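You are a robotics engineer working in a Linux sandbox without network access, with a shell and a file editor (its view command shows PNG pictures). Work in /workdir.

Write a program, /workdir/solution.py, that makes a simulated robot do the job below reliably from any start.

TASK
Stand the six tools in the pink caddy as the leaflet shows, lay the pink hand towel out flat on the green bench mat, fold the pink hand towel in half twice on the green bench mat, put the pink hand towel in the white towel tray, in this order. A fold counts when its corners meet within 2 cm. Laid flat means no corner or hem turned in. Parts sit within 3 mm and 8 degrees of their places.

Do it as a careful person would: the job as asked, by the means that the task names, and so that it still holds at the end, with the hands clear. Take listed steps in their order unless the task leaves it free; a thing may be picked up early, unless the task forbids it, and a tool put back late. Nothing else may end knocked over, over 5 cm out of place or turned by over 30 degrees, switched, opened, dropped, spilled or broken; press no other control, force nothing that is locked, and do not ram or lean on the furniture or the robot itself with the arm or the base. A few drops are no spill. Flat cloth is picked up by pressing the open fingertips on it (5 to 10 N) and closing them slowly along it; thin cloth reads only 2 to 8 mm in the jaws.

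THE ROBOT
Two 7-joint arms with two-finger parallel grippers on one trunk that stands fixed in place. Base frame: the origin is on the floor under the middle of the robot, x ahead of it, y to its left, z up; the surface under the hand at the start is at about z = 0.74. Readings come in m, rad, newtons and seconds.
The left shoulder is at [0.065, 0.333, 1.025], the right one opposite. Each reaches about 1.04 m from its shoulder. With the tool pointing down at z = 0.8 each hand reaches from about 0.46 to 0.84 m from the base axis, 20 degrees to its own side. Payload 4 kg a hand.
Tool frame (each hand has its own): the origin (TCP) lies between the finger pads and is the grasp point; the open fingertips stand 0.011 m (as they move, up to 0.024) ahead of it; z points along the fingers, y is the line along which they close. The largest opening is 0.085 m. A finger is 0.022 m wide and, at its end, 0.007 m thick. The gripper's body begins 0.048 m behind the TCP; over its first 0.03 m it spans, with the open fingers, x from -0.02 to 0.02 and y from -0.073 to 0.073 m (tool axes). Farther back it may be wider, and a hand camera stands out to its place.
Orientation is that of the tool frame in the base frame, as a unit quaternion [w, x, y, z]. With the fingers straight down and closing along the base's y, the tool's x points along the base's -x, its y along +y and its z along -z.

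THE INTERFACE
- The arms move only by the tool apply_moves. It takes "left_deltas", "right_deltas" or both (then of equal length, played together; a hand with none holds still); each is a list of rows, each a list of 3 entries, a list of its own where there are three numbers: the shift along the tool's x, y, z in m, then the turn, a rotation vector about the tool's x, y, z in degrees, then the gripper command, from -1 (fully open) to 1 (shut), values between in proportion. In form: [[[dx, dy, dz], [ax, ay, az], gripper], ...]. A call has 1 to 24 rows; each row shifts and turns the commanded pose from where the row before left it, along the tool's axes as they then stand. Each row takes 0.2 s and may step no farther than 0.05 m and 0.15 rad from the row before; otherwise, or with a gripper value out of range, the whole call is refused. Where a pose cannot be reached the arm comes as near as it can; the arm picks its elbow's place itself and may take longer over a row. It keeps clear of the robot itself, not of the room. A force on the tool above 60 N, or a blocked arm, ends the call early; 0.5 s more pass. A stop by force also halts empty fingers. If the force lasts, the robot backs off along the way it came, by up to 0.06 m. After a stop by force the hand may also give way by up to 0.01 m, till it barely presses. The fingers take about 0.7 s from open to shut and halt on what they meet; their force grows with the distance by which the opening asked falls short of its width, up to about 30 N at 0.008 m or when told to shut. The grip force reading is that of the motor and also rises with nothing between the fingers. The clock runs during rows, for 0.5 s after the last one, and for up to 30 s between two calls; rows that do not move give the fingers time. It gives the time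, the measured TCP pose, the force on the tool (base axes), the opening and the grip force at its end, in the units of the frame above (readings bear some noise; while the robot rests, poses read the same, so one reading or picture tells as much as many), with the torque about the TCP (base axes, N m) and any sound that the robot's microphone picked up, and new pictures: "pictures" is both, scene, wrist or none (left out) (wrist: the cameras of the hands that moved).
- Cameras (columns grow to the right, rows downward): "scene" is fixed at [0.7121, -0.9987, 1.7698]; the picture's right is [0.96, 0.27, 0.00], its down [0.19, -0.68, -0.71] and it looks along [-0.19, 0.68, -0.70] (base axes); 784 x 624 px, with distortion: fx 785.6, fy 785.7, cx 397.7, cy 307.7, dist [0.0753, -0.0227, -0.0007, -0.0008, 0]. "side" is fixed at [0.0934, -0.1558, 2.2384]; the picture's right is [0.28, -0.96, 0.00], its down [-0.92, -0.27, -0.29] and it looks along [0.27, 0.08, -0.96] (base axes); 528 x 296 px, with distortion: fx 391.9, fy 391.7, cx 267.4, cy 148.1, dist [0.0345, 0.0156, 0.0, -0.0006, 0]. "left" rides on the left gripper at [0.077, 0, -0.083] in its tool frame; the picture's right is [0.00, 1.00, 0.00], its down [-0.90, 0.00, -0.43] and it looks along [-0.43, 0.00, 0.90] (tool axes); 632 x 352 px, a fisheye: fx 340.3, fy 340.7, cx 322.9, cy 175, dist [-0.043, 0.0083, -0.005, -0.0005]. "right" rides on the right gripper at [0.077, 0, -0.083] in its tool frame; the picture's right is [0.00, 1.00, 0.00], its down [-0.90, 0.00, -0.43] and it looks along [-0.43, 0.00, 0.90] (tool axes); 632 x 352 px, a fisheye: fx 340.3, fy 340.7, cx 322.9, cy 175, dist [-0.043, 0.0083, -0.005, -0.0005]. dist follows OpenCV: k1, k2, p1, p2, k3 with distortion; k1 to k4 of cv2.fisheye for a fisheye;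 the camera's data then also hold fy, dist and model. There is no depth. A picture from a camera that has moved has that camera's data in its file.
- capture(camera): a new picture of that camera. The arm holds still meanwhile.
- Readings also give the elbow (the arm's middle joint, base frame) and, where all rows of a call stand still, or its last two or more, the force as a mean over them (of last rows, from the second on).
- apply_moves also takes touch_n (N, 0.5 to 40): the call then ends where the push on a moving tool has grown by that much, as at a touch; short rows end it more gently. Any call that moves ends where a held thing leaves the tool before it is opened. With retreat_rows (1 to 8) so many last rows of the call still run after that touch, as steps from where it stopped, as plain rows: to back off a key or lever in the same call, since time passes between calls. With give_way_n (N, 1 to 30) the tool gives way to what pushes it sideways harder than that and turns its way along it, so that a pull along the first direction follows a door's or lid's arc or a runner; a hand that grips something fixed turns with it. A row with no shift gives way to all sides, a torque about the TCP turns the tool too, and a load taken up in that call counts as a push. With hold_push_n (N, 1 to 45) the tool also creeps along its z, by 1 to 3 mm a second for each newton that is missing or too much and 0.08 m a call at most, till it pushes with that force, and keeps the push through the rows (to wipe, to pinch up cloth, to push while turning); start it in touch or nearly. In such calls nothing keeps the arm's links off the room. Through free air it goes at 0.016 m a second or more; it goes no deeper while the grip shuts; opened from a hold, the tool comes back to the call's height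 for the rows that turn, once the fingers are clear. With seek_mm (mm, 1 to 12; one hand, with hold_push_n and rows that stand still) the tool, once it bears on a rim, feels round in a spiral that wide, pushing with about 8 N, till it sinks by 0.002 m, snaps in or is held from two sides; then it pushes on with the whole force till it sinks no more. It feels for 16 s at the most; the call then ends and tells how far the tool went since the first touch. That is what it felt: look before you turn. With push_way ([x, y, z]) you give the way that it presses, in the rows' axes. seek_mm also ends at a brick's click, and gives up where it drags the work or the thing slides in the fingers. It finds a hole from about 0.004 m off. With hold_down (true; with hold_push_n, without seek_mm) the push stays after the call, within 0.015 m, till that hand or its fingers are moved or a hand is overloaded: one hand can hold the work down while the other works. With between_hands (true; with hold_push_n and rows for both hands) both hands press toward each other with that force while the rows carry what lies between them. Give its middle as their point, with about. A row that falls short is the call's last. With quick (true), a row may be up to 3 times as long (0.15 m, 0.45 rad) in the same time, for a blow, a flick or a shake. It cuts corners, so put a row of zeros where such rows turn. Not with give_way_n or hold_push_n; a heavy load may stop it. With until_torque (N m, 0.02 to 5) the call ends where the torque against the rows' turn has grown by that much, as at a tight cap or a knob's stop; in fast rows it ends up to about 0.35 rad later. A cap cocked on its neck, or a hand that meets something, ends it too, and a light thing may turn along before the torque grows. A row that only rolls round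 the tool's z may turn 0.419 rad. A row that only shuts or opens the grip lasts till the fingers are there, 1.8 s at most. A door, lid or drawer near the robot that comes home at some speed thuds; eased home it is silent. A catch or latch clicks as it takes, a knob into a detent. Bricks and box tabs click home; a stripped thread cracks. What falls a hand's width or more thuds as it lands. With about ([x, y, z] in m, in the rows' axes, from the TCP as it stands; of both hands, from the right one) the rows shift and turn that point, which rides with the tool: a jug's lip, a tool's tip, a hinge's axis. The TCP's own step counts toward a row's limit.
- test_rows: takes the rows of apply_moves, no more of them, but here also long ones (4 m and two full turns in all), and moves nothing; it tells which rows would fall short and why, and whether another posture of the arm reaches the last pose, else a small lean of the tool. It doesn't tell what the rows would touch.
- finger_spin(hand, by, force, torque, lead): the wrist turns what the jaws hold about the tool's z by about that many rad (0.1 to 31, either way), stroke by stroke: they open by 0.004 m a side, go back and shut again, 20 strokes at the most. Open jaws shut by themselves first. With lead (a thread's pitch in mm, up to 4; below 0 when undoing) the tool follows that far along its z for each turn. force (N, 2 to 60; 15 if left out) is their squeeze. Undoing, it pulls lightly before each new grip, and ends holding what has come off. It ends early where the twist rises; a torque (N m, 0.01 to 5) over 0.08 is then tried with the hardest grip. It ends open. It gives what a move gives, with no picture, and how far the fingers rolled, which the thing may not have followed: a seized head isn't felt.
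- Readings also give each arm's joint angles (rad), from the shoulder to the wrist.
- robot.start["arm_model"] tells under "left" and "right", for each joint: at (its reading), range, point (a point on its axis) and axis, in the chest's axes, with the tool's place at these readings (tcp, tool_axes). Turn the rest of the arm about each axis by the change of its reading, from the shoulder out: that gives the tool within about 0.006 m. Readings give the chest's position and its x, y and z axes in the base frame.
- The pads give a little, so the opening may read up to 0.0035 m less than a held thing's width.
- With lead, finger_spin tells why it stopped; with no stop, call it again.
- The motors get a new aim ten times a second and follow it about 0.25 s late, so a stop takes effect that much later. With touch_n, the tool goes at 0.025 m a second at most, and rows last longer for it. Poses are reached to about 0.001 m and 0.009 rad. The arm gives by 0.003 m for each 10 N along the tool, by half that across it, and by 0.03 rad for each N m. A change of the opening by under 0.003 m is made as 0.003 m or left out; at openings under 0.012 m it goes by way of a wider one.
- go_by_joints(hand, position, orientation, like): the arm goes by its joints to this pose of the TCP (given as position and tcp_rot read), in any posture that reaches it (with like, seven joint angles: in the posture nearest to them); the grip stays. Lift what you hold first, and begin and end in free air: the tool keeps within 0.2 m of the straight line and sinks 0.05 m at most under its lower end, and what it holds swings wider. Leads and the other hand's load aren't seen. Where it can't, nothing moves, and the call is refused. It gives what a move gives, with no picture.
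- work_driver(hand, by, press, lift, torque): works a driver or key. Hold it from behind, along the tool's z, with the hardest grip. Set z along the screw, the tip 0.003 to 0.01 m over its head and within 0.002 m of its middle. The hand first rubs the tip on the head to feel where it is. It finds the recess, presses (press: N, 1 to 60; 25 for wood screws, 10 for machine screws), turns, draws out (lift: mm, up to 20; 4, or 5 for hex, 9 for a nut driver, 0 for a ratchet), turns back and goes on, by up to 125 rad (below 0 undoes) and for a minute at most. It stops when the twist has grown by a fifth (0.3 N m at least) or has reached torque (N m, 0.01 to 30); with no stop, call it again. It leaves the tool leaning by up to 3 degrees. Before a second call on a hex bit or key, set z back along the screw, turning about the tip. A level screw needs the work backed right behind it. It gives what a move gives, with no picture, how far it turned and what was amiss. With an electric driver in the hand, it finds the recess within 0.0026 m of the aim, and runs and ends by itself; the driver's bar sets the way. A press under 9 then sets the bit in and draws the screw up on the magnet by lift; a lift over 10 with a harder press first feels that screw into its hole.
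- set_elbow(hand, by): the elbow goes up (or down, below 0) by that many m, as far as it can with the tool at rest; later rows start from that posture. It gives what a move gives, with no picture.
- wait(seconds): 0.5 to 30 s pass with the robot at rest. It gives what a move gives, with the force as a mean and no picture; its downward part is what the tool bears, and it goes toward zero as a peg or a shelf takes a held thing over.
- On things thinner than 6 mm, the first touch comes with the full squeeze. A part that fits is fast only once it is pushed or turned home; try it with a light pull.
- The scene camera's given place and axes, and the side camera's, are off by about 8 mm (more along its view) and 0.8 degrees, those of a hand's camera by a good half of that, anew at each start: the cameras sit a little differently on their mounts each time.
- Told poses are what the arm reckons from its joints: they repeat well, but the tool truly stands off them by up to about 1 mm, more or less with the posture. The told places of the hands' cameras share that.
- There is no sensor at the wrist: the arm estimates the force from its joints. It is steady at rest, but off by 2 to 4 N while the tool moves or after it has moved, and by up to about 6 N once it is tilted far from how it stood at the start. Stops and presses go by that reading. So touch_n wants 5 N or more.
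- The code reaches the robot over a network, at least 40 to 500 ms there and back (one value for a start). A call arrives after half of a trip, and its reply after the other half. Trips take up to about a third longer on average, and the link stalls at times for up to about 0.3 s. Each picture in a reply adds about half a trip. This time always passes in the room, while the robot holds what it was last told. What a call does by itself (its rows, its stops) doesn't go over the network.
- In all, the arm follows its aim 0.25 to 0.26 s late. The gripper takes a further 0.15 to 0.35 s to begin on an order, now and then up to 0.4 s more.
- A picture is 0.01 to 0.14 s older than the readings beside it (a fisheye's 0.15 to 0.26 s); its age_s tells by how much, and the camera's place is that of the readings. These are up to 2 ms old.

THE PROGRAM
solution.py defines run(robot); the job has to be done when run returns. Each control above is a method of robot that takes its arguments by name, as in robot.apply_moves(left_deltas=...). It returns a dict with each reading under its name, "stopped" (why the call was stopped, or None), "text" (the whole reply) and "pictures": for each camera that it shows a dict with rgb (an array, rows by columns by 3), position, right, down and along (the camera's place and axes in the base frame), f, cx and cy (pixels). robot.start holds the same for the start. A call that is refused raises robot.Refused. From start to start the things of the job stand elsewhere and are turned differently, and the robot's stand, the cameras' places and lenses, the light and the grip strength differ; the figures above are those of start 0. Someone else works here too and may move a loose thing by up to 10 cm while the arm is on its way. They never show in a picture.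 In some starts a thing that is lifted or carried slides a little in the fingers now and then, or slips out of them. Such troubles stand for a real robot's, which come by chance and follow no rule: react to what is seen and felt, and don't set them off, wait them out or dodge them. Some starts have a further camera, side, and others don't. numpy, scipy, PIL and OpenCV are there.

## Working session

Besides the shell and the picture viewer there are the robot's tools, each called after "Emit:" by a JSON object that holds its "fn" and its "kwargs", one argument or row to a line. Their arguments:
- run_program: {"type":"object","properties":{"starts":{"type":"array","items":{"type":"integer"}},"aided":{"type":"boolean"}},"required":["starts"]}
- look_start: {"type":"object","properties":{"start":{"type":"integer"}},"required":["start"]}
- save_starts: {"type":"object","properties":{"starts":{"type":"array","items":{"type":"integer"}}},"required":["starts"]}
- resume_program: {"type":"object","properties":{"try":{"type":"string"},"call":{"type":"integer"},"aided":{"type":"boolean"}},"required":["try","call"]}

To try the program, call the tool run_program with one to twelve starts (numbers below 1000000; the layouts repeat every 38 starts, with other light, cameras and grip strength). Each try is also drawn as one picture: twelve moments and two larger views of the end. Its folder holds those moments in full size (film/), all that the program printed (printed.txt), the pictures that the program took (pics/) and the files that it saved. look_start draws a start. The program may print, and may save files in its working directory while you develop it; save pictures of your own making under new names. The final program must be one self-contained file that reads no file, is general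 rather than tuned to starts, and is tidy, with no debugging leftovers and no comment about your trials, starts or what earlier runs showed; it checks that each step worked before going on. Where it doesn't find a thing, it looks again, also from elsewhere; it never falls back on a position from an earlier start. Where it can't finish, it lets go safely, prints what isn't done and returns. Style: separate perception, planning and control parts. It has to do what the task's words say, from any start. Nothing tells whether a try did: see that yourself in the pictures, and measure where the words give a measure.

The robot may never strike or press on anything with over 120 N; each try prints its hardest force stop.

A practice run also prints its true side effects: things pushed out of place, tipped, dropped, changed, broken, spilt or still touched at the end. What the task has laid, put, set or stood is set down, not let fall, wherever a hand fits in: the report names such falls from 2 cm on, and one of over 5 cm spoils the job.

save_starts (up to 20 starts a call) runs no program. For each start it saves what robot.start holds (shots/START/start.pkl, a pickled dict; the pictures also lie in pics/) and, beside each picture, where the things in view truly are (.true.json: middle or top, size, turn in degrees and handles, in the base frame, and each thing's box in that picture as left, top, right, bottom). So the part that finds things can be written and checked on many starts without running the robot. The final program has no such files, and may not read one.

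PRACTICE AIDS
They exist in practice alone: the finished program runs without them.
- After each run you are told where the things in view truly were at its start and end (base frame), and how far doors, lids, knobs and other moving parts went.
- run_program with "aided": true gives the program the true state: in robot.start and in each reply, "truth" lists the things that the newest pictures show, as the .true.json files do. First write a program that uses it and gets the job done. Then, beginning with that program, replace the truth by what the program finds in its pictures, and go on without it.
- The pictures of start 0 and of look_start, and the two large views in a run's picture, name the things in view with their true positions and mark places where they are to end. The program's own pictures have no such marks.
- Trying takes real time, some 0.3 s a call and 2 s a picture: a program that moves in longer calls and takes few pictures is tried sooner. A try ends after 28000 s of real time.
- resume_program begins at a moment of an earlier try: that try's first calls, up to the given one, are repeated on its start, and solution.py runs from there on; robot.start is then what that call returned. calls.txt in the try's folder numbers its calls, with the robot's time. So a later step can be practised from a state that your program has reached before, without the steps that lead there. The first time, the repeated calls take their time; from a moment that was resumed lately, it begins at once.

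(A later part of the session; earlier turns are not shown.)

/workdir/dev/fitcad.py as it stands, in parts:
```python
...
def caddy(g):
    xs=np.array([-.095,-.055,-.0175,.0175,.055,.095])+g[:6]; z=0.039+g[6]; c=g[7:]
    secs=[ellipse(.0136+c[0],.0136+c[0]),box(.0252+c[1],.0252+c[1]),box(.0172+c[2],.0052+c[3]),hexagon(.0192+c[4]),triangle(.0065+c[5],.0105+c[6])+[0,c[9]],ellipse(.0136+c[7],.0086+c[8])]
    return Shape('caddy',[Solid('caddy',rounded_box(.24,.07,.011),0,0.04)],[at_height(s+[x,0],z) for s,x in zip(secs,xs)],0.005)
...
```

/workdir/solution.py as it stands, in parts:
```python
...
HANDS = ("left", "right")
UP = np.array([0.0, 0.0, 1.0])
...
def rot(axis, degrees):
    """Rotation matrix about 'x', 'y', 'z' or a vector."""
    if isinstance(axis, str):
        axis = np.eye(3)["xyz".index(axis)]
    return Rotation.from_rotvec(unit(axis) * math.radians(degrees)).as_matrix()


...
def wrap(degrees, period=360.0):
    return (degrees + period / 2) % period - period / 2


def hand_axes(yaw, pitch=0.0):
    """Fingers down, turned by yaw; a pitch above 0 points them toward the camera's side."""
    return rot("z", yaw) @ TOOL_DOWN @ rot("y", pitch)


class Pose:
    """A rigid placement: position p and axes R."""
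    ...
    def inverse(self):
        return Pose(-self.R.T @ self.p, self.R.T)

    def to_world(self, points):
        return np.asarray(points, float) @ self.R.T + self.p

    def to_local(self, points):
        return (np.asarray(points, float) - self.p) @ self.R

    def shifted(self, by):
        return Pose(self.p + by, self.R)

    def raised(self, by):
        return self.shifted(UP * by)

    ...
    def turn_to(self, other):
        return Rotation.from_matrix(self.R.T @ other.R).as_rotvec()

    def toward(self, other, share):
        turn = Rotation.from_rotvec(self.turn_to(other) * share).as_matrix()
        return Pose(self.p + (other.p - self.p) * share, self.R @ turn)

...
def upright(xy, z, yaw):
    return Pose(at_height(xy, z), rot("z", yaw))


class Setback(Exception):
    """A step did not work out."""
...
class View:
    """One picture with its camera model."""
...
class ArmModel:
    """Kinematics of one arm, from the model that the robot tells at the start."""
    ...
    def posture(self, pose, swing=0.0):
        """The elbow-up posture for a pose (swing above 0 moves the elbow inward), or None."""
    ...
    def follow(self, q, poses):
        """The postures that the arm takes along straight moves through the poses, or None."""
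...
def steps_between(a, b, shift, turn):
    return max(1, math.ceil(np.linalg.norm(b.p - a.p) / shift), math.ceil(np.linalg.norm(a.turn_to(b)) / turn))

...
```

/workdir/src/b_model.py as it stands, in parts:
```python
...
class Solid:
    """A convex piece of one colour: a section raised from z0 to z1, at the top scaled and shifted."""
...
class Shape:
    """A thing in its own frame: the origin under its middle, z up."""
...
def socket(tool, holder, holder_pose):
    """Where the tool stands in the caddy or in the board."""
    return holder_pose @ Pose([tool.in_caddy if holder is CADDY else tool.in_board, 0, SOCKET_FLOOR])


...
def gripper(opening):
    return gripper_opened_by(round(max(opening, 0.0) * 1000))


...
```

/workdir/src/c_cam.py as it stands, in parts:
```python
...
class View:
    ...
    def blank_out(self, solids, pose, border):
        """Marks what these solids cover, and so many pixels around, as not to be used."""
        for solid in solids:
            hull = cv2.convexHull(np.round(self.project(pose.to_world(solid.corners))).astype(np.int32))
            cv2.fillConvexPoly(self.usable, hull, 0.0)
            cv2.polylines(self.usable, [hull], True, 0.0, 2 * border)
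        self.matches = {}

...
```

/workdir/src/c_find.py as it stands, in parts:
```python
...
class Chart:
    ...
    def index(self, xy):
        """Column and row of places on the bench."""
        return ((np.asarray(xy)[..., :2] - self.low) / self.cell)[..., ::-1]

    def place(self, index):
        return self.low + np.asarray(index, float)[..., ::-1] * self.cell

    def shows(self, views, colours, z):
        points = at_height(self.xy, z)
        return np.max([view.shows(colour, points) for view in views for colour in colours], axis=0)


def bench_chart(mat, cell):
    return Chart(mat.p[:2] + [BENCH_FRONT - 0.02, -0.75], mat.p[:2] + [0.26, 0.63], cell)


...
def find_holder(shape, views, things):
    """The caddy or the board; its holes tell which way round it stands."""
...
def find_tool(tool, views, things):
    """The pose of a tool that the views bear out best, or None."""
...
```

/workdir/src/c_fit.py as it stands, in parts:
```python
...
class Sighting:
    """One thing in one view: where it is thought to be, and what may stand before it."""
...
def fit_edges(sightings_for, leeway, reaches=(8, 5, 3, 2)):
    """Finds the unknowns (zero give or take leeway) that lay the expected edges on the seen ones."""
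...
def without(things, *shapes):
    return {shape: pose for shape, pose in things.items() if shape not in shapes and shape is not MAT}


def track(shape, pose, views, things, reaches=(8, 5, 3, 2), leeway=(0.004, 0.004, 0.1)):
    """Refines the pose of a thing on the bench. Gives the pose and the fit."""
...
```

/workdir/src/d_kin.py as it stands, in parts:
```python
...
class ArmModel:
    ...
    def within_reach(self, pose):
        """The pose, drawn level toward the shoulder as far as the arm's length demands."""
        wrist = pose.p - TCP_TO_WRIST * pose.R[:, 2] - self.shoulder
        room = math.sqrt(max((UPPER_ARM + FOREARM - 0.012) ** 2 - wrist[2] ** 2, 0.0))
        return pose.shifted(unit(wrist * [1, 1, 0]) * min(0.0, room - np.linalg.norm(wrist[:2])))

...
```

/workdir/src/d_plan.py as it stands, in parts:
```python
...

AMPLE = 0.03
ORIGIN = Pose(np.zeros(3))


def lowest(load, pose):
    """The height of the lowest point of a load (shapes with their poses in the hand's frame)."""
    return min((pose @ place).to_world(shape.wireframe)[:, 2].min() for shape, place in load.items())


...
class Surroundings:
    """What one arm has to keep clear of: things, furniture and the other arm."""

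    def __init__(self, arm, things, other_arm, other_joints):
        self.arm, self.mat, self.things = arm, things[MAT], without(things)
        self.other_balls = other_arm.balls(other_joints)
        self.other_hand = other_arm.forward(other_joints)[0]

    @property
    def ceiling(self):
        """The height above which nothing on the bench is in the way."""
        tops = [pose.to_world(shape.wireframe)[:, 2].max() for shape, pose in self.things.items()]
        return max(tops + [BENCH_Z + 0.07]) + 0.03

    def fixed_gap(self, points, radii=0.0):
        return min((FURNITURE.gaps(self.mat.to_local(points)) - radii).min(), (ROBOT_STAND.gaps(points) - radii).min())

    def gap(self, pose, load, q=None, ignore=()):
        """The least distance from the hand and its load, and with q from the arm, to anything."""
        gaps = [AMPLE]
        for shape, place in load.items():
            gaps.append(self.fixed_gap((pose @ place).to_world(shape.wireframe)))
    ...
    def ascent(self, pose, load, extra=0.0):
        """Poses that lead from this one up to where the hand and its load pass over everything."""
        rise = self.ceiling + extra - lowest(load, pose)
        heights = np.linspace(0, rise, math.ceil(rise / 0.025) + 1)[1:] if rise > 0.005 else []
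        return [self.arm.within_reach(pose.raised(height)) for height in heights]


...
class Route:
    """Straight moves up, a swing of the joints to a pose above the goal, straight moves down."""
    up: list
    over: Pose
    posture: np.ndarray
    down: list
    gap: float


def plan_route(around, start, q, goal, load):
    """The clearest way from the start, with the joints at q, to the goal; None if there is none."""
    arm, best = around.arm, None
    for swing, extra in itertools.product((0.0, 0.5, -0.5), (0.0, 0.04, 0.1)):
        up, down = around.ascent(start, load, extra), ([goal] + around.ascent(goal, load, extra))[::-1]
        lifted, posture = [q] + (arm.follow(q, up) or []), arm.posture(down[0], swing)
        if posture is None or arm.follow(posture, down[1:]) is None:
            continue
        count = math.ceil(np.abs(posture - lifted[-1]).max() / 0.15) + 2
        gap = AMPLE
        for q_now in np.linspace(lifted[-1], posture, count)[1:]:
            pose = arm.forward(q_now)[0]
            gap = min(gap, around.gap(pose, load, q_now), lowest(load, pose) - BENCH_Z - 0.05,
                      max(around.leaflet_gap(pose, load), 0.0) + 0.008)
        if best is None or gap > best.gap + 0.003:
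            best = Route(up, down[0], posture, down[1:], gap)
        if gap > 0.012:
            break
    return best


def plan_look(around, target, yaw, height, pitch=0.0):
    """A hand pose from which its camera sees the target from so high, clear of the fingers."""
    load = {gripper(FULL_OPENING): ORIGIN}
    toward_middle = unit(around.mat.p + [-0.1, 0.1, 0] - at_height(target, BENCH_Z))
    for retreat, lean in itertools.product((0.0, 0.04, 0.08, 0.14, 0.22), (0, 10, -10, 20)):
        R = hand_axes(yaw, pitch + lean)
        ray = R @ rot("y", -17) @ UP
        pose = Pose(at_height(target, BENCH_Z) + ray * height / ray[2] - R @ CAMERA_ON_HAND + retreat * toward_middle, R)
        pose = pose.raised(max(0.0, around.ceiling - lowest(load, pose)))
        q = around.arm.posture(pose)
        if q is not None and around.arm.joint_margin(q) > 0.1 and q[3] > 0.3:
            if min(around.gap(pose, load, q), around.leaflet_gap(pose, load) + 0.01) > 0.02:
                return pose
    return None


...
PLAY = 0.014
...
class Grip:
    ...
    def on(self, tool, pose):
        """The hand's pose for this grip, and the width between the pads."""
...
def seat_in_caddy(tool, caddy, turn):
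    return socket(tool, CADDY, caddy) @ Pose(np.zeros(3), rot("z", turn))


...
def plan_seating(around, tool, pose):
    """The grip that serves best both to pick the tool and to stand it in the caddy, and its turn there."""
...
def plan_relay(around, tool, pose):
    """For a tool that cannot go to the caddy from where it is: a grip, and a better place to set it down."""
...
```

```bash
cd /workdir; cat >> src/c_find.py <<'E'


def find_held(tool, held, hand, view):
    """Refines how a tool sits in the hand; it may have slid along the pads or turned between them."""
    def moved(start, x):
        in_pads = Pose(x[:3], Rotation.from_rotvec([x[3], x[4], 0]).as_matrix())
        return in_pads @ start @ Pose(np.zeros(3), rot("z", math.degrees(x[5])))

    leeway = [0.002, 0.0004, 0.0015, 0.005, 0.02, 1e-4 if tool.symmetry == ROUND else 0.02]
    best = None
    for slide, tip in [(0, 0), (0.005, 0), (0.01, 0), (0.017, 0), (0, 6), (0, -6), (0, 14), (0, -14), (0.008, 8), (0.008, -8)]:
        start = Pose(np.zeros(3), rot("y", tip)) @ held @ Pose(-slide * UP)
        fit = fit_edges(lambda x: [Sighting(view, tool, hand @ moved(start, x))], leeway)
        if best is None or fit.share > best[1].share + 0.08:
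            best = (moved(start, fit.values), fit)
        if best[1].share > 0.8:
            break
    return best
E
cat > src/c_towel.py <<'E'


# ---------------------------------------------------------------- the towel's outline


def towel_outline(views, mat, z=BENCH_Z + 0.003):
    """The outline of the towel from above, counterclockwise, or None."""
    chart = bench_chart(mat, 0.0015)
    mask = ndimage.binary_opening(chart.shows(views, ["towel"], z) > 0.5)
    mask = ndimage.binary_closing(mask, iterations=2)
    contours, _ = cv2.findContours(mask.astype(np.uint8), cv2.RETR_EXTERNAL, cv2.CHAIN_APPROX_NONE)
    if not contours:
        return None
    outline = chart.place(max(contours, key=cv2.contourArea)[:, 0])
    area = cv2.contourArea(outline.astype(np.float32), oriented=True)
    return outline[::int(np.sign(area))] if abs(area) > 0.004 else None


def heap_of(outline):
    """The crumpled towel as a thing to keep clear of: its shape and pose."""
    middle = outline.mean(axis=0)
    hull = cv2.convexHull((outline - middle).astype(np.float32))
    section = cv2.approxPolyDP(hull, 0.005, True)[:, 0].astype(float)
    return Shape("towel", [Solid("towel", section, 0, 0.05)]), upright(middle, BENCH_Z, 0)
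E
cat > src/e_rig.py <<'E'


# ======================================================================================
# Control
# ======================================================================================


class Rig:
    """The robot's readings, moves and cameras."""

    def __init__(self, robot):
        self.robot, self.readings = robot, robot.start
        self.arms = {hand: ArmModel(robot.start, hand) for hand in HANDS}
        self.opening = {hand: self.width(hand) if self.width(hand) > 0.03 else 0.0 for hand in HANDS}
        self.mount_errors, self.greys = {}, {}

    def pose(self, hand):
        w, x, y, z = self.readings[f"{hand}_tcp_rot"]
        return Pose(self.readings[f"{hand}_position"], Rotation.from_quat([x, y, z, w]).as_matrix())

    def joints(self, hand):
        return np.array(self.readings[f"{hand}_joint angles"])

    def width(self, hand):
        return self.readings[f"{hand}_gripper_width"]

    def force(self, hand):
        return np.array(self.readings[f"{hand}_contact_force"])

    def view(self, camera, picture):
        view = View(picture, self.mount_errors.get(camera), self.greys.get(camera))
        self.greys.setdefault(camera, view.grey)
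        if camera in HANDS:
            fingers = gripper(self.width(camera)).solids[:6]
            view.blank_out(fingers, self.pose(camera), 3 if camera in self.mount_errors else 16)
        return view

    def look(self, camera):
        return self.view(camera, self.robot.capture(camera=camera)["pictures"][camera])

    def call(self, control, **arguments):
        """Runs one of the robot's controls. True if it ran to its end."""
        try:
            self.readings = getattr(self.robot, control)(**arguments)
        except self.robot.Refused as refusal:
            raise Setback(f"a move was refused: {refusal}")
        return not self.readings["stopped"]

    def glide(self, paths, opening=None, step=0.035, rows=1, rest=0, **guards):
        """Moves the hands straight from pose to pose, the fingers going evenly to the opening.

        Each stretch takes at least so many rows; rest rows follow. True if nothing stopped it.
        """
        trail = {hand: [self.pose(hand)] for hand in paths}
        for goals in zip(*paths.values()):
            starts = [trail[hand][-1] for hand in paths]
            count = max([rows] + [steps_between(a, b, step, 0.14) for a, b in zip(starts, goals)])
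            for hand, a, b in zip(paths, starts, goals):
                trail[hand] += [a.toward(b, (k + 1) / count) for k in range(count)]
        deltas = {}
        for hand, poses in trail.items():
            last = self.opening[hand] if opening is None else opening
            widths = np.r_[np.linspace(self.opening[hand], last, len(poses))[1:], [last] * rest]
            poses = poses + poses[-1:] * rest
            deltas[f"{hand}_deltas"] = [
                [a.to_local(b.p).tolist(), np.degrees(a.turn_to(b)).tolist(), float(np.clip(1 - 2 * w / FULL_OPENING, -1, 1))]
                for a, b, w in zip(poses, poses[1:], widths)]
            self.opening[hand] = last
        total = len(next(iter(deltas.values())))
        return all(self.call("apply_moves", **{key: value[k:k + 24] for key, value in deltas.items()}, **guards)
                   for k in range(0, total, 24))

    def set_fingers(self, hands, opening, rows=1, rest=1, **guards):
        return self.glide({hand: [self.pose(hand)] for hand in hands}, opening, rows=rows, rest=rest, **guards)

    def settle(self, hand, goal):
        """Goes to a near pose, and takes out what is left of the error."""
        for _ in range(3):
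            if not self.glide({hand: [goal]}, step=0.015, rest=1):
                return False
            now = self.pose(hand)
            if np.linalg.norm(now.p - goal.p) + 0.08 * np.linalg.norm(now.turn_to(goal)) < 0.0004:
                break
        return True

    def swing(self, hand, pose, posture):
        x, y, z, w = Rotation.from_matrix(pose.R).as_quat().tolist()
        return self.call("go_by_joints", hand=hand, position=pose.p.tolist(), orientation=[w, x, y, z],
                         like=posture.tolist())


def other(hand):
    return HANDS[1 - HANDS.index(hand)]


class Bench:
    """What is known of the things on the bench, and moves that keep clear of them."""

    def __init__(self, rig):
        self.rig, self.things, self.held = rig, {}, {hand: {} for hand in HANDS}

    def around(self, hand, *ignored):
        things = {shape: pose for shape, pose in self.things.items() if shape not in ignored}
        return Surroundings(self.rig.arms[hand], things, self.rig.arms[other(hand)], self.rig.joints(other(hand)))

    def load(self, hand):
        return {gripper(max(self.rig.opening[hand], self.rig.width(hand))): ORIGIN, **self.held[hand]}

    def travel(self, hand, goal):
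        """Takes the hand to a pose by way of the free air above the things."""
        rig = self.rig
        route = plan_route(self.around(hand), rig.pose(hand), rig.joints(hand), goal, self.load(hand))
        if route is None or route.gap < 0.002:
            raise Setback(f"the {hand} hand has no clear way")
        if route.straight:
            arrived = rig.glide({hand: route.up + [route.over] + route.down})
        else:
            arrived = ((not route.up or rig.glide({hand: route.up})) and rig.swing(hand, route.over, route.posture)
                       and (not route.down or rig.glide({hand: route.down})))
        if not arrived or np.linalg.norm(rig.pose(hand).p - goal.p) > 0.01:
            raise Setback(f"the {hand} hand was stopped on its way")

    def rise(self, hand):
        way = self.around(hand).ascent(self.rig.pose(hand), self.load(hand))
        if way:
            self.rig.glide({hand: way})

    def look_at(self, hand, target, yaw, height, pitch=0.0):
        """A view of the target, or None where the hand cannot get to such a place."""
        pose = plan_look(self.around(hand), target, yaw, height, pitch)
        if pose is None:
            return None
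        if not self.held[hand] and self.rig.opening[hand] < FULL_OPENING:
            self.rise(hand)
            self.rig.set_fingers([hand], FULL_OPENING, rest=0)
        self.travel(hand, pose)
        return self.rig.look(hand)

    def look_round(self, hand, target, yaws, height):
        views = [self.look_at(hand, target, yaw, height) for yaw in yaws]
        return [view for view in views if view is not None]

    def park(self, hand):
        """Takes the hand up and to its own side."""
        side = 1 if hand == "left" else -1
        for x, y in itertools.product((-0.08, 0.0, 0.08), (0.33, 0.25)):
            pose = Pose(self.things[MAT].p + [x, side * y, 0.3], hand_axes(180, 10))
            pose = self.rig.arms[hand].within_reach(pose)
            if self.rig.arms[hand].posture(pose) is not None:
                return self.travel(hand, pose)

    def search(self, hand, finder, targets, what):
        """Looks from one place after another till the finder finds its thing in the view."""
        for target, yaw in targets:
            view = self.look_at(hand, target, yaw, 0.42, 12)
            found = None if view is None else finder(view)
            if found is not None:
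                return found
        raise Setback(f"the {what} was not found")

    def find_mat(self):
        """Finds the mat, which also places the furniture, and the towel that lies on it."""
        rig = self.rig
        views = [rig.view(camera, picture) for camera, picture in rig.robot.start["pictures"].items()]
        mat = find_mat(views)
        for hand in HANDS if mat is None else ():
            rig.glide({hand: [rig.pose(hand).raised(0.06) @ Pose(np.zeros(3), rot("y", 15))]})
            views += [rig.look(hand), rig.look("scene")]
            mat = find_mat(views)
        if mat is None:
            raise Setback("the mat was not found")
        self.things[MAT] = mat
        self.things[TALL_THINGS] = mat
        outline = towel_outline(views, mat, BENCH_Z + 0.015)
        if outline is not None:
            self.heap, self.things[self.heap] = heap_of(outline)
E
python3 - <<'E'
s=open('/workdir/src/e_rig.py').read()
s=s[:s.index("        self.things[TALL_THINGS]")]+'''        outline = towel_outline(views, mat, BENCH_Z + 0.015)
        if outline is not None:
            self.things.update([heap_of(outline)])
'''
open('/workdir/src/e_rig.py','w').write(s)
s=open('/workdir/src/d_plan.py').read()
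s=s.replace('''        tops = [pose.to_world(shape.wireframe)[:, 2].max() for shape, pose in self.things.items()]
        return max(tops + [BENCH_Z + 0.07]) + 0.03
''','''        return BENCH_Z + SOCKET_FLOOR + max(tool.height for tool in TOOLS) + 0.025
''')
s=s.replace('''    @property
    def ceiling(self):
        """The height above which nothing on the bench is in the way."""
        return BENCH_Z + SOCKET_FLOOR + max(tool.height for tool in TOOLS) + 0.025

''','').replace("self.ceiling","CEILING").replace("around.ceiling","CEILING")
s=s.replace("AMPLE = 0.03\n","AMPLE = 0.03\nCEILING = BENCH_Z + SOCKET_FLOOR + max(tool.height for tool in TOOLS) + 0.025\n")
s=s.replace('''    """Straight moves up, a swing of the joints to a pose above the goal, straight moves down."""''','''    """Straight moves up, a swing of the joints (or a straight move) to above the goal, straight moves down."""''')
s=s.replace('''    down: list
    gap: float
''','''    down: list
    gap: float
    straight: bool
''')
s=s.replace("best = Route(up, down[0], posture, down[1:], gap)","best = Route(up, down[0], posture, down[1:], gap, np.abs(posture - lifted[-1]).max() < 0.25)")
open('/workdir/src/d_plan.py','w').write(s)
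E
cat > src/e_tools.py <<'E'


# ---------------------------------------------------------------- filling the caddy


class CaddyJob:
    """Stands the tools in the caddy, with the left hand."""

    hand = "left"

    def __init__(self, bench):
        self.bench, self.rig, self.things = bench, bench.rig, bench.things
        self.seated = []

    # Finding the things

    def places_to_look(self):
        mat = self.things[MAT].p
        return [(mat + [x, y, 0], yaw) for x, y, yaw in
                [(0, 0.33, 180), (-0.1, 0.33, 90), (0.1, 0.33, 150), (-0.1, 0.1, 180), (0, 0.48, 90), (0.05, -0.1, 180)]]

    def find_holders(self):
        def both(view):
            found = {shape: find_holder(shape, [view], without(self.things, *TOOLS) | {MAT: self.things[MAT]})
                     for shape in missing}
            self.things.update({shape: pose for shape, pose in found.items() if pose is not None})
            missing[:] = [shape for shape, pose in found.items() if pose is None]
            return None if missing else True

        missing = [CADDY, BOARD]
        self.bench.search(self.hand, both, self.places_to_look(), "caddy or the board")
        self.things.update({tool: socket(tool, CADDY, self.things[CADDY]) for tool in self.seated})

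    def calibrate(self):
        """Finds how the hand's camera sits, from views of the caddy from three sides."""
        for height in (0.25, 0.29):
            views = self.bench.look_round(self.hand, self.things[CADDY].p, (180, 100, 20), height)
            error, poses, fit = calibrate(views, self.things, [CADDY, MAT])
            if len(views) > 1 and fit.share > 0.5:
                self.rig.mount_errors[self.hand] = error
                self.things.update(poses)
                return
            self.find_holders()
        raise Setback("the hand's camera could not be set against the caddy")

    def find_tools(self):
        """Finds the board and all tools that are not yet in the caddy."""
        missing = [tool for tool in TOOLS if tool not in self.seated]
        for tool in missing:
            self.things.pop(tool, None)
        middles = [self.things[BOARD].p, self.things[CADDY].p] + [place for place, _ in self.places_to_look()[:4]]
        for k, middle in enumerate(middles):
            views = self.bench.look_round(self.hand, middle, (20, 100, 180)[::1 if k % 2 == 0 else -1], 0.33)
            if k == 0:
                board = find_holder(BOARD, views, self.things)
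                self.things[BOARD] = self.things[BOARD] if board is None else board
            for tool in list(missing):
                pose = find_tool(tool, views, self.things)
                if pose is not None:
                    self.things[tool] = pose
                    missing.remove(tool)
            if not missing:
                return
        raise Setback(f"the {missing[0].name} was not found")

    def still_there(self, shape, view, exact=True):
        """Checks in the view that a thing has not been moved, and refines its pose where the view allows."""
        hand = self.rig.pose(self.hand)
        things = self.things | {tool: hand @ held for tool, held in self.bench.held[self.hand].items()}
        pose, fit = track(shape, self.things[shape], [view], things, leeway=(0.002, 0.002, 0.1 if shape in TOOLS else 0.02))
        if fit.expected < 30:
            return True
        if exact and fit.share > 0.4:
            self.things[shape] = pose
        return fit.share > (0.25 if exact else 0.08)

    # Handling one tool

    def pick(self, tool, grip):
        bench, rig, hand = self.bench, self.rig, self.hand
        goal, width = grip.on(tool, self.things[tool])
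        view = bench.look_at(hand, self.things[tool].to_world(UP * tool.height / 2), wrap(goal.yaw + 180), 0.27)
        if view is not None and not all(self.still_there(shape, view, shape is tool) for shape in (BOARD, *TOOLS)):
            raise Setback("something has been moved")
        goal = grip.on(tool, self.things[tool])[0]
        top = self.things[tool].to_world(tool.wireframe)[:, 2].max()
        above = top + 0.012 - lowest({gripper(width + PLAY): ORIGIN}, goal)
        rig.set_fingers([hand], width + PLAY, rest=0)
        bench.travel(hand, rig.arms[hand].within_reach(goal.raised(above)))
        if not self.still_there(tool, rig.look(hand)):
            raise Setback(f"the {tool.name} has been moved")
        goal = grip.on(tool, self.things[tool])[0]
        rig.settle(hand, rig.arms[hand].within_reach(goal.raised(above)))
        rig.glide({hand: [goal]}, step=0.005, touch_n=9)
        if rig.pose(hand).p[2] - goal.p[2] > 0.003:
            raise Setback(f"the fingers met something above the {tool.name}")
        rig.set_fingers([hand], max(0.0, width - 0.01), rows=5, rest=2)
        if not width - 0.0037 < rig.width(hand) < width + 0.0015 or rig.width(hand) < 0.0005:
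            rig.set_fingers([hand], width + PLAY)
            raise Setback(f"the {tool.name} is not rightly between the pads")
        pose = self.things.pop(tool)
        bench.held[hand][tool] = Pose(rig.pose(hand).p, goal.R).inverse() @ pose.shifted(
            goal.R[:, 1] * (goal.R[:, 1] @ (rig.pose(hand).p - goal.p)))
        self.grip_width = rig.width(hand)
        rig.glide({hand: [rig.pose(hand).raised(0.03)]}, step=0.012)

    def look_at_load(self, tool):
        """Checks that the tool is still in the hand, and finds how it sits there. Gives the view."""
        if self.rig.width(self.hand) < self.grip_width - 0.002:
            raise Setback(f"the {tool.name} has slipped out")
        view, held = self.rig.look(self.hand), self.bench.held[self.hand]
        pose, fit = find_held(tool, held[tool], self.rig.pose(self.hand), view)
        if fit.share > 0.35:
            held[tool] = pose
        return view

    def release(self, tool):
        bench, rig, hand = self.bench, self.rig, self.hand
        self.things[tool] = rig.pose(hand) @ bench.held[hand].pop(tool)
        rig.set_fingers([hand], self.grip_width + PLAY, rows=3)
        bench.rise(hand)

    def seat(self, tool, turn):
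        """Stands the held tool in its socket."""
        bench, rig, hand = self.bench, self.rig, self.hand
        depth = CADDY.height - SOCKET_FLOOR

        def goal(height):
            return seat_in_caddy(tool, self.things[CADDY], turn).raised(height) @ bench.held[hand][tool].inverse()

        def foot_height():
            return (rig.pose(hand) @ bench.held[hand][tool]).p[2] - BENCH_Z - SOCKET_FLOOR

        for _ in range(3):
            bench.travel(hand, bench.around(hand).ascent(goal(depth), bench.load(hand))[-1])
            if not self.still_there(CADDY, self.look_at_load(tool)):
                self.find_holders()
                continue
            bench.travel(hand, goal(depth + 0.012))
            if not self.still_there(CADDY, self.look_at_load(tool)):
                continue
            rig.settle(hand, goal(depth + 0.004))
            rig.glide({hand: [goal(-0.002)]}, step=0.004, touch_n=8)
            if foot_height() > depth - 0.005:
                down = rig.pose(hand).R.T @ -UP
                rig.set_fingers([hand], None, rows=4, rest=0, hold_push_n=12, seek_mm=4, push_way=down.tolist())
            if 0.003 < foot_height() < depth - 0.003:
                rig.glide({hand: [rig.pose(hand).raised(-foot_height() - 0.002)]}, step=0.004, touch_n=20)
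            if foot_height() < 0.008:
                return self.release(tool)
            rig.glide({hand: [rig.pose(hand).raised(depth + 0.012 - foot_height())]}, step=0.01)
        raise Setback(f"the {tool.name} does not go into its socket")

    def set_down(self, tool, rest):
        """Sets the held tool down on the bench."""
        bench, rig, hand = self.bench, self.rig, self.hand
        goal = rest @ bench.held[hand][tool].inverse()
        bench.travel(hand, goal.raised(0.015))
        rig.glide({hand: [goal.raised(-0.003)]}, step=0.003, touch_n=6)
        self.release(tool)

    def stands_in_caddy(self, tool):
        """Looks whether the tool stands on the floor of its socket."""
        self.rig.set_fingers([self.hand], FULL_OPENING, rest=2)
        view = self.rig.look(self.hand)
        self.things[tool] = socket(tool, CADDY, self.things[CADDY])
        return self.still_there(tool, view)

    def stand(self, tool):
        trouble = None
        for _ in range(6):
            try:
                if trouble:
                    self.start_afresh(tool)
                trouble = None
                around = self.bench.around(self.hand, tool)
                plan = plan_seating(around, tool, self.things[tool])
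                if plan is None:
                    relay = plan_relay(around, tool, self.things[tool])
                    if relay is None:
                        raise Setback(f"the {tool.name} cannot be gripped where it is")
                    self.pick(tool, relay[0])
                    self.set_down(tool, relay[1])
                    continue
                self.pick(tool, plan[0])
                self.seat(tool, plan[1])
                if self.stands_in_caddy(tool):
                    return self.seated.append(tool)
                raise Setback(f"the {tool.name} does not stand in its socket")
            except Setback as setback:
                trouble = setback
                print("SETBACK", setback)
        raise trouble

    def start_afresh(self, tool):
        self.bench.held[self.hand].clear()
        self.bench.rise(self.hand)
        self.find_holders()
        self.find_tools()

    def run(self):
        self.bench.park(other(self.hand))
        self.find_holders()
        self.calibrate()
        self.find_tools()
        for tool in TOOLS:
            self.stand(tool)
E
cat > src/f_run.py <<'E'


def run(robot):
    bench = Bench(Rig(robot))
    bench.find_mat()
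    CaddyJob(bench).run()
E
cat > dev/hooks.py <<'E'


# ---- development logging
import time as _time
_LOG = open("log.txt", "a"); _T = {}; _t0 = _time.time(); _RIG = []
np.set_printoptions(precision=4, suppress=True, linewidth=200)
def log(*a):
    print(f"{_RIG[0].readings['time'] if _RIG else 0:6.1f} {_time.time()-_t0:5.0f}", *a, file=_LOG, flush=True)
def _note(r):
    for x in r.get("truth") or []: _T[x["name"]] = x
_NAMES = {"caddy": "manicure caddy", "parts board": "left manicure caddy parts board"}
def _tr(shape):
    x = _T.get(_NAMES.get(shape.name, shape.name))
    return "" if not x or "centre" not in x else f"TRUE {x['centre']} yaw {x.get('yaw')} tilt {x.get('tilt')} z {x.get('foot_top_z')}"
def _ps(P): return "None" if P is None else f"{P.p} yaw {P.yaw:.1f} z {P.R[:,2].round(3)}"
def _wrap(owner, name, after=None, before=None):
    f = owner[name] if isinstance(owner, dict) else getattr(owner, name)
    def g(*a, **k):
        if before: before(*a, **k)
        r = f(*a, **k)
        if after: after(r, *a, **k)
        return r
    if isinstance(owner, dict): owner[name] = g
    else: setattr(owner, name, g)
_N = [0]
def _called(r, rig, control, **k):
    L = rig.readings; _note(L); _N[0] += 1
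    hands = [h for h in HANDS if h + "_deltas" in k or k.get("hand") == h]
    n = max([len(v) for kk, v in k.items() if kk.endswith("_deltas")] or [0])
    g = {kk: v for kk, v in k.items() if kk in ("touch_n", "hold_push_n", "seek_mm", "quick")}
    extra = [l[:200] for l in L["text"].split("\n") if l and not l.startswith(("left_", "right_", "time", "chest", "left joints", "right joints", "stops so", "hardest"))]
    log(f"  #{_N[0]} {control[:5]} {n or ''} {g or ''}", *[f"| {h[0]} {L[h+'_position']} F={L[h+'_contact_force']} w={L[h+'_gripper_width']} gf={L[h+'_finger_force']}" for h in hands], L["stopped"] or "", extra or "")
_wrap(Rig, "call", _called)
def _init(r, rig, robot):
    _RIG[:] = [rig]; _note(robot.start); cap = robot.capture
    def capture(**k):
        x = cap(**k); _note(x); _N[0] += 1; log(f"  #{_N[0]} capture", k["camera"]); return x
    try: robot.capture = capture
    except Exception as e: log("no capture hook", e)
_wrap(Rig, "__init__", _init)
G = globals()
_QUIET = [0]
def _loud(name, after):
    def before(*a, **k): _QUIET[0] += 1
    def aft(r, *a, **k): _QUIET[0] -= 1; after(r, *a, **k)
    _wrap(G, name, aft, before)
_loud("find_holder", lambda r, sh, *a: log("find", sh.name, _ps(r), _tr(sh)))
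_loud("find_tool", lambda r, sh, *a: log("find", sh.name, _ps(r), _tr(sh)))
_wrap(G, "find_mat", lambda r, *a: log("mat", _ps(r)))
_wrap(G, "find_tray", lambda r, *a: log("tray", _ps(r), _T.get("towel tray")))
_wrap(G, "track", lambda r, sh, *a, **k: _QUIET[0] or log("track", sh.name, r[1].met, "/", r[1].expected, (r[1].values * 1000).round(1), _ps(r[0]), _tr(sh)))
_wrap(G, "calibrate", lambda r, *a, **k: log("calibrate", (r[2].values * 1000).round(1), r[2].met, "/", r[2].expected))
_wrap(G, "find_held", lambda r, tool, held, hand, view: log("held", tool.name, r[1].met, "/", r[1].expected, "change", ((r[0].p - held.p) * 1000).round(1), np.degrees(held.turn_to(r[0])).round(1), "now", r[0].p, "world", _ps(hand @ r[0]), "centre", (hand @ r[0]).to_world(UP * tool.height / 2), _tr(tool)))
_wrap(G, "plan_seating", lambda r, a, tool, pose: log("plan", tool.name, r))
_wrap(G, "plan_relay", lambda r, a, tool, pose: log("relay", tool.name, r and (r[0], _ps(r[1]))))
_wrap(G, "plan_route", lambda r, *a: (r is None or r.gap < 0.012) and log("route gap", r and r.gap))
def _sb(self, *a): Exception.__init__(self, *a); log("SETBACK", *a)
Setback.__init__ = _sb
E
cat > dev/build.sh <<'E'
#!/bin/bash
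# build.sh [extra dev files...]
cd /workdir; for f in $(cat dev/parts.txt); do cat src/$f.py; done > solution.py
for f in "$@"; do cat dev/$f.py >> solution.py; done
python3 -m py_compile solution.py && wc -l solution.py
E
chmod +x dev/build.sh; echo "a_core b_model c_cam c_fit c_find c_towel d_kin d_plan e_rig e_tools f_run" > dev/parts.txt; dev/build.sh hooks; python3 -m pyflakes solution.py 2>/dev/null | head
```

```text
1566 solution.py
```

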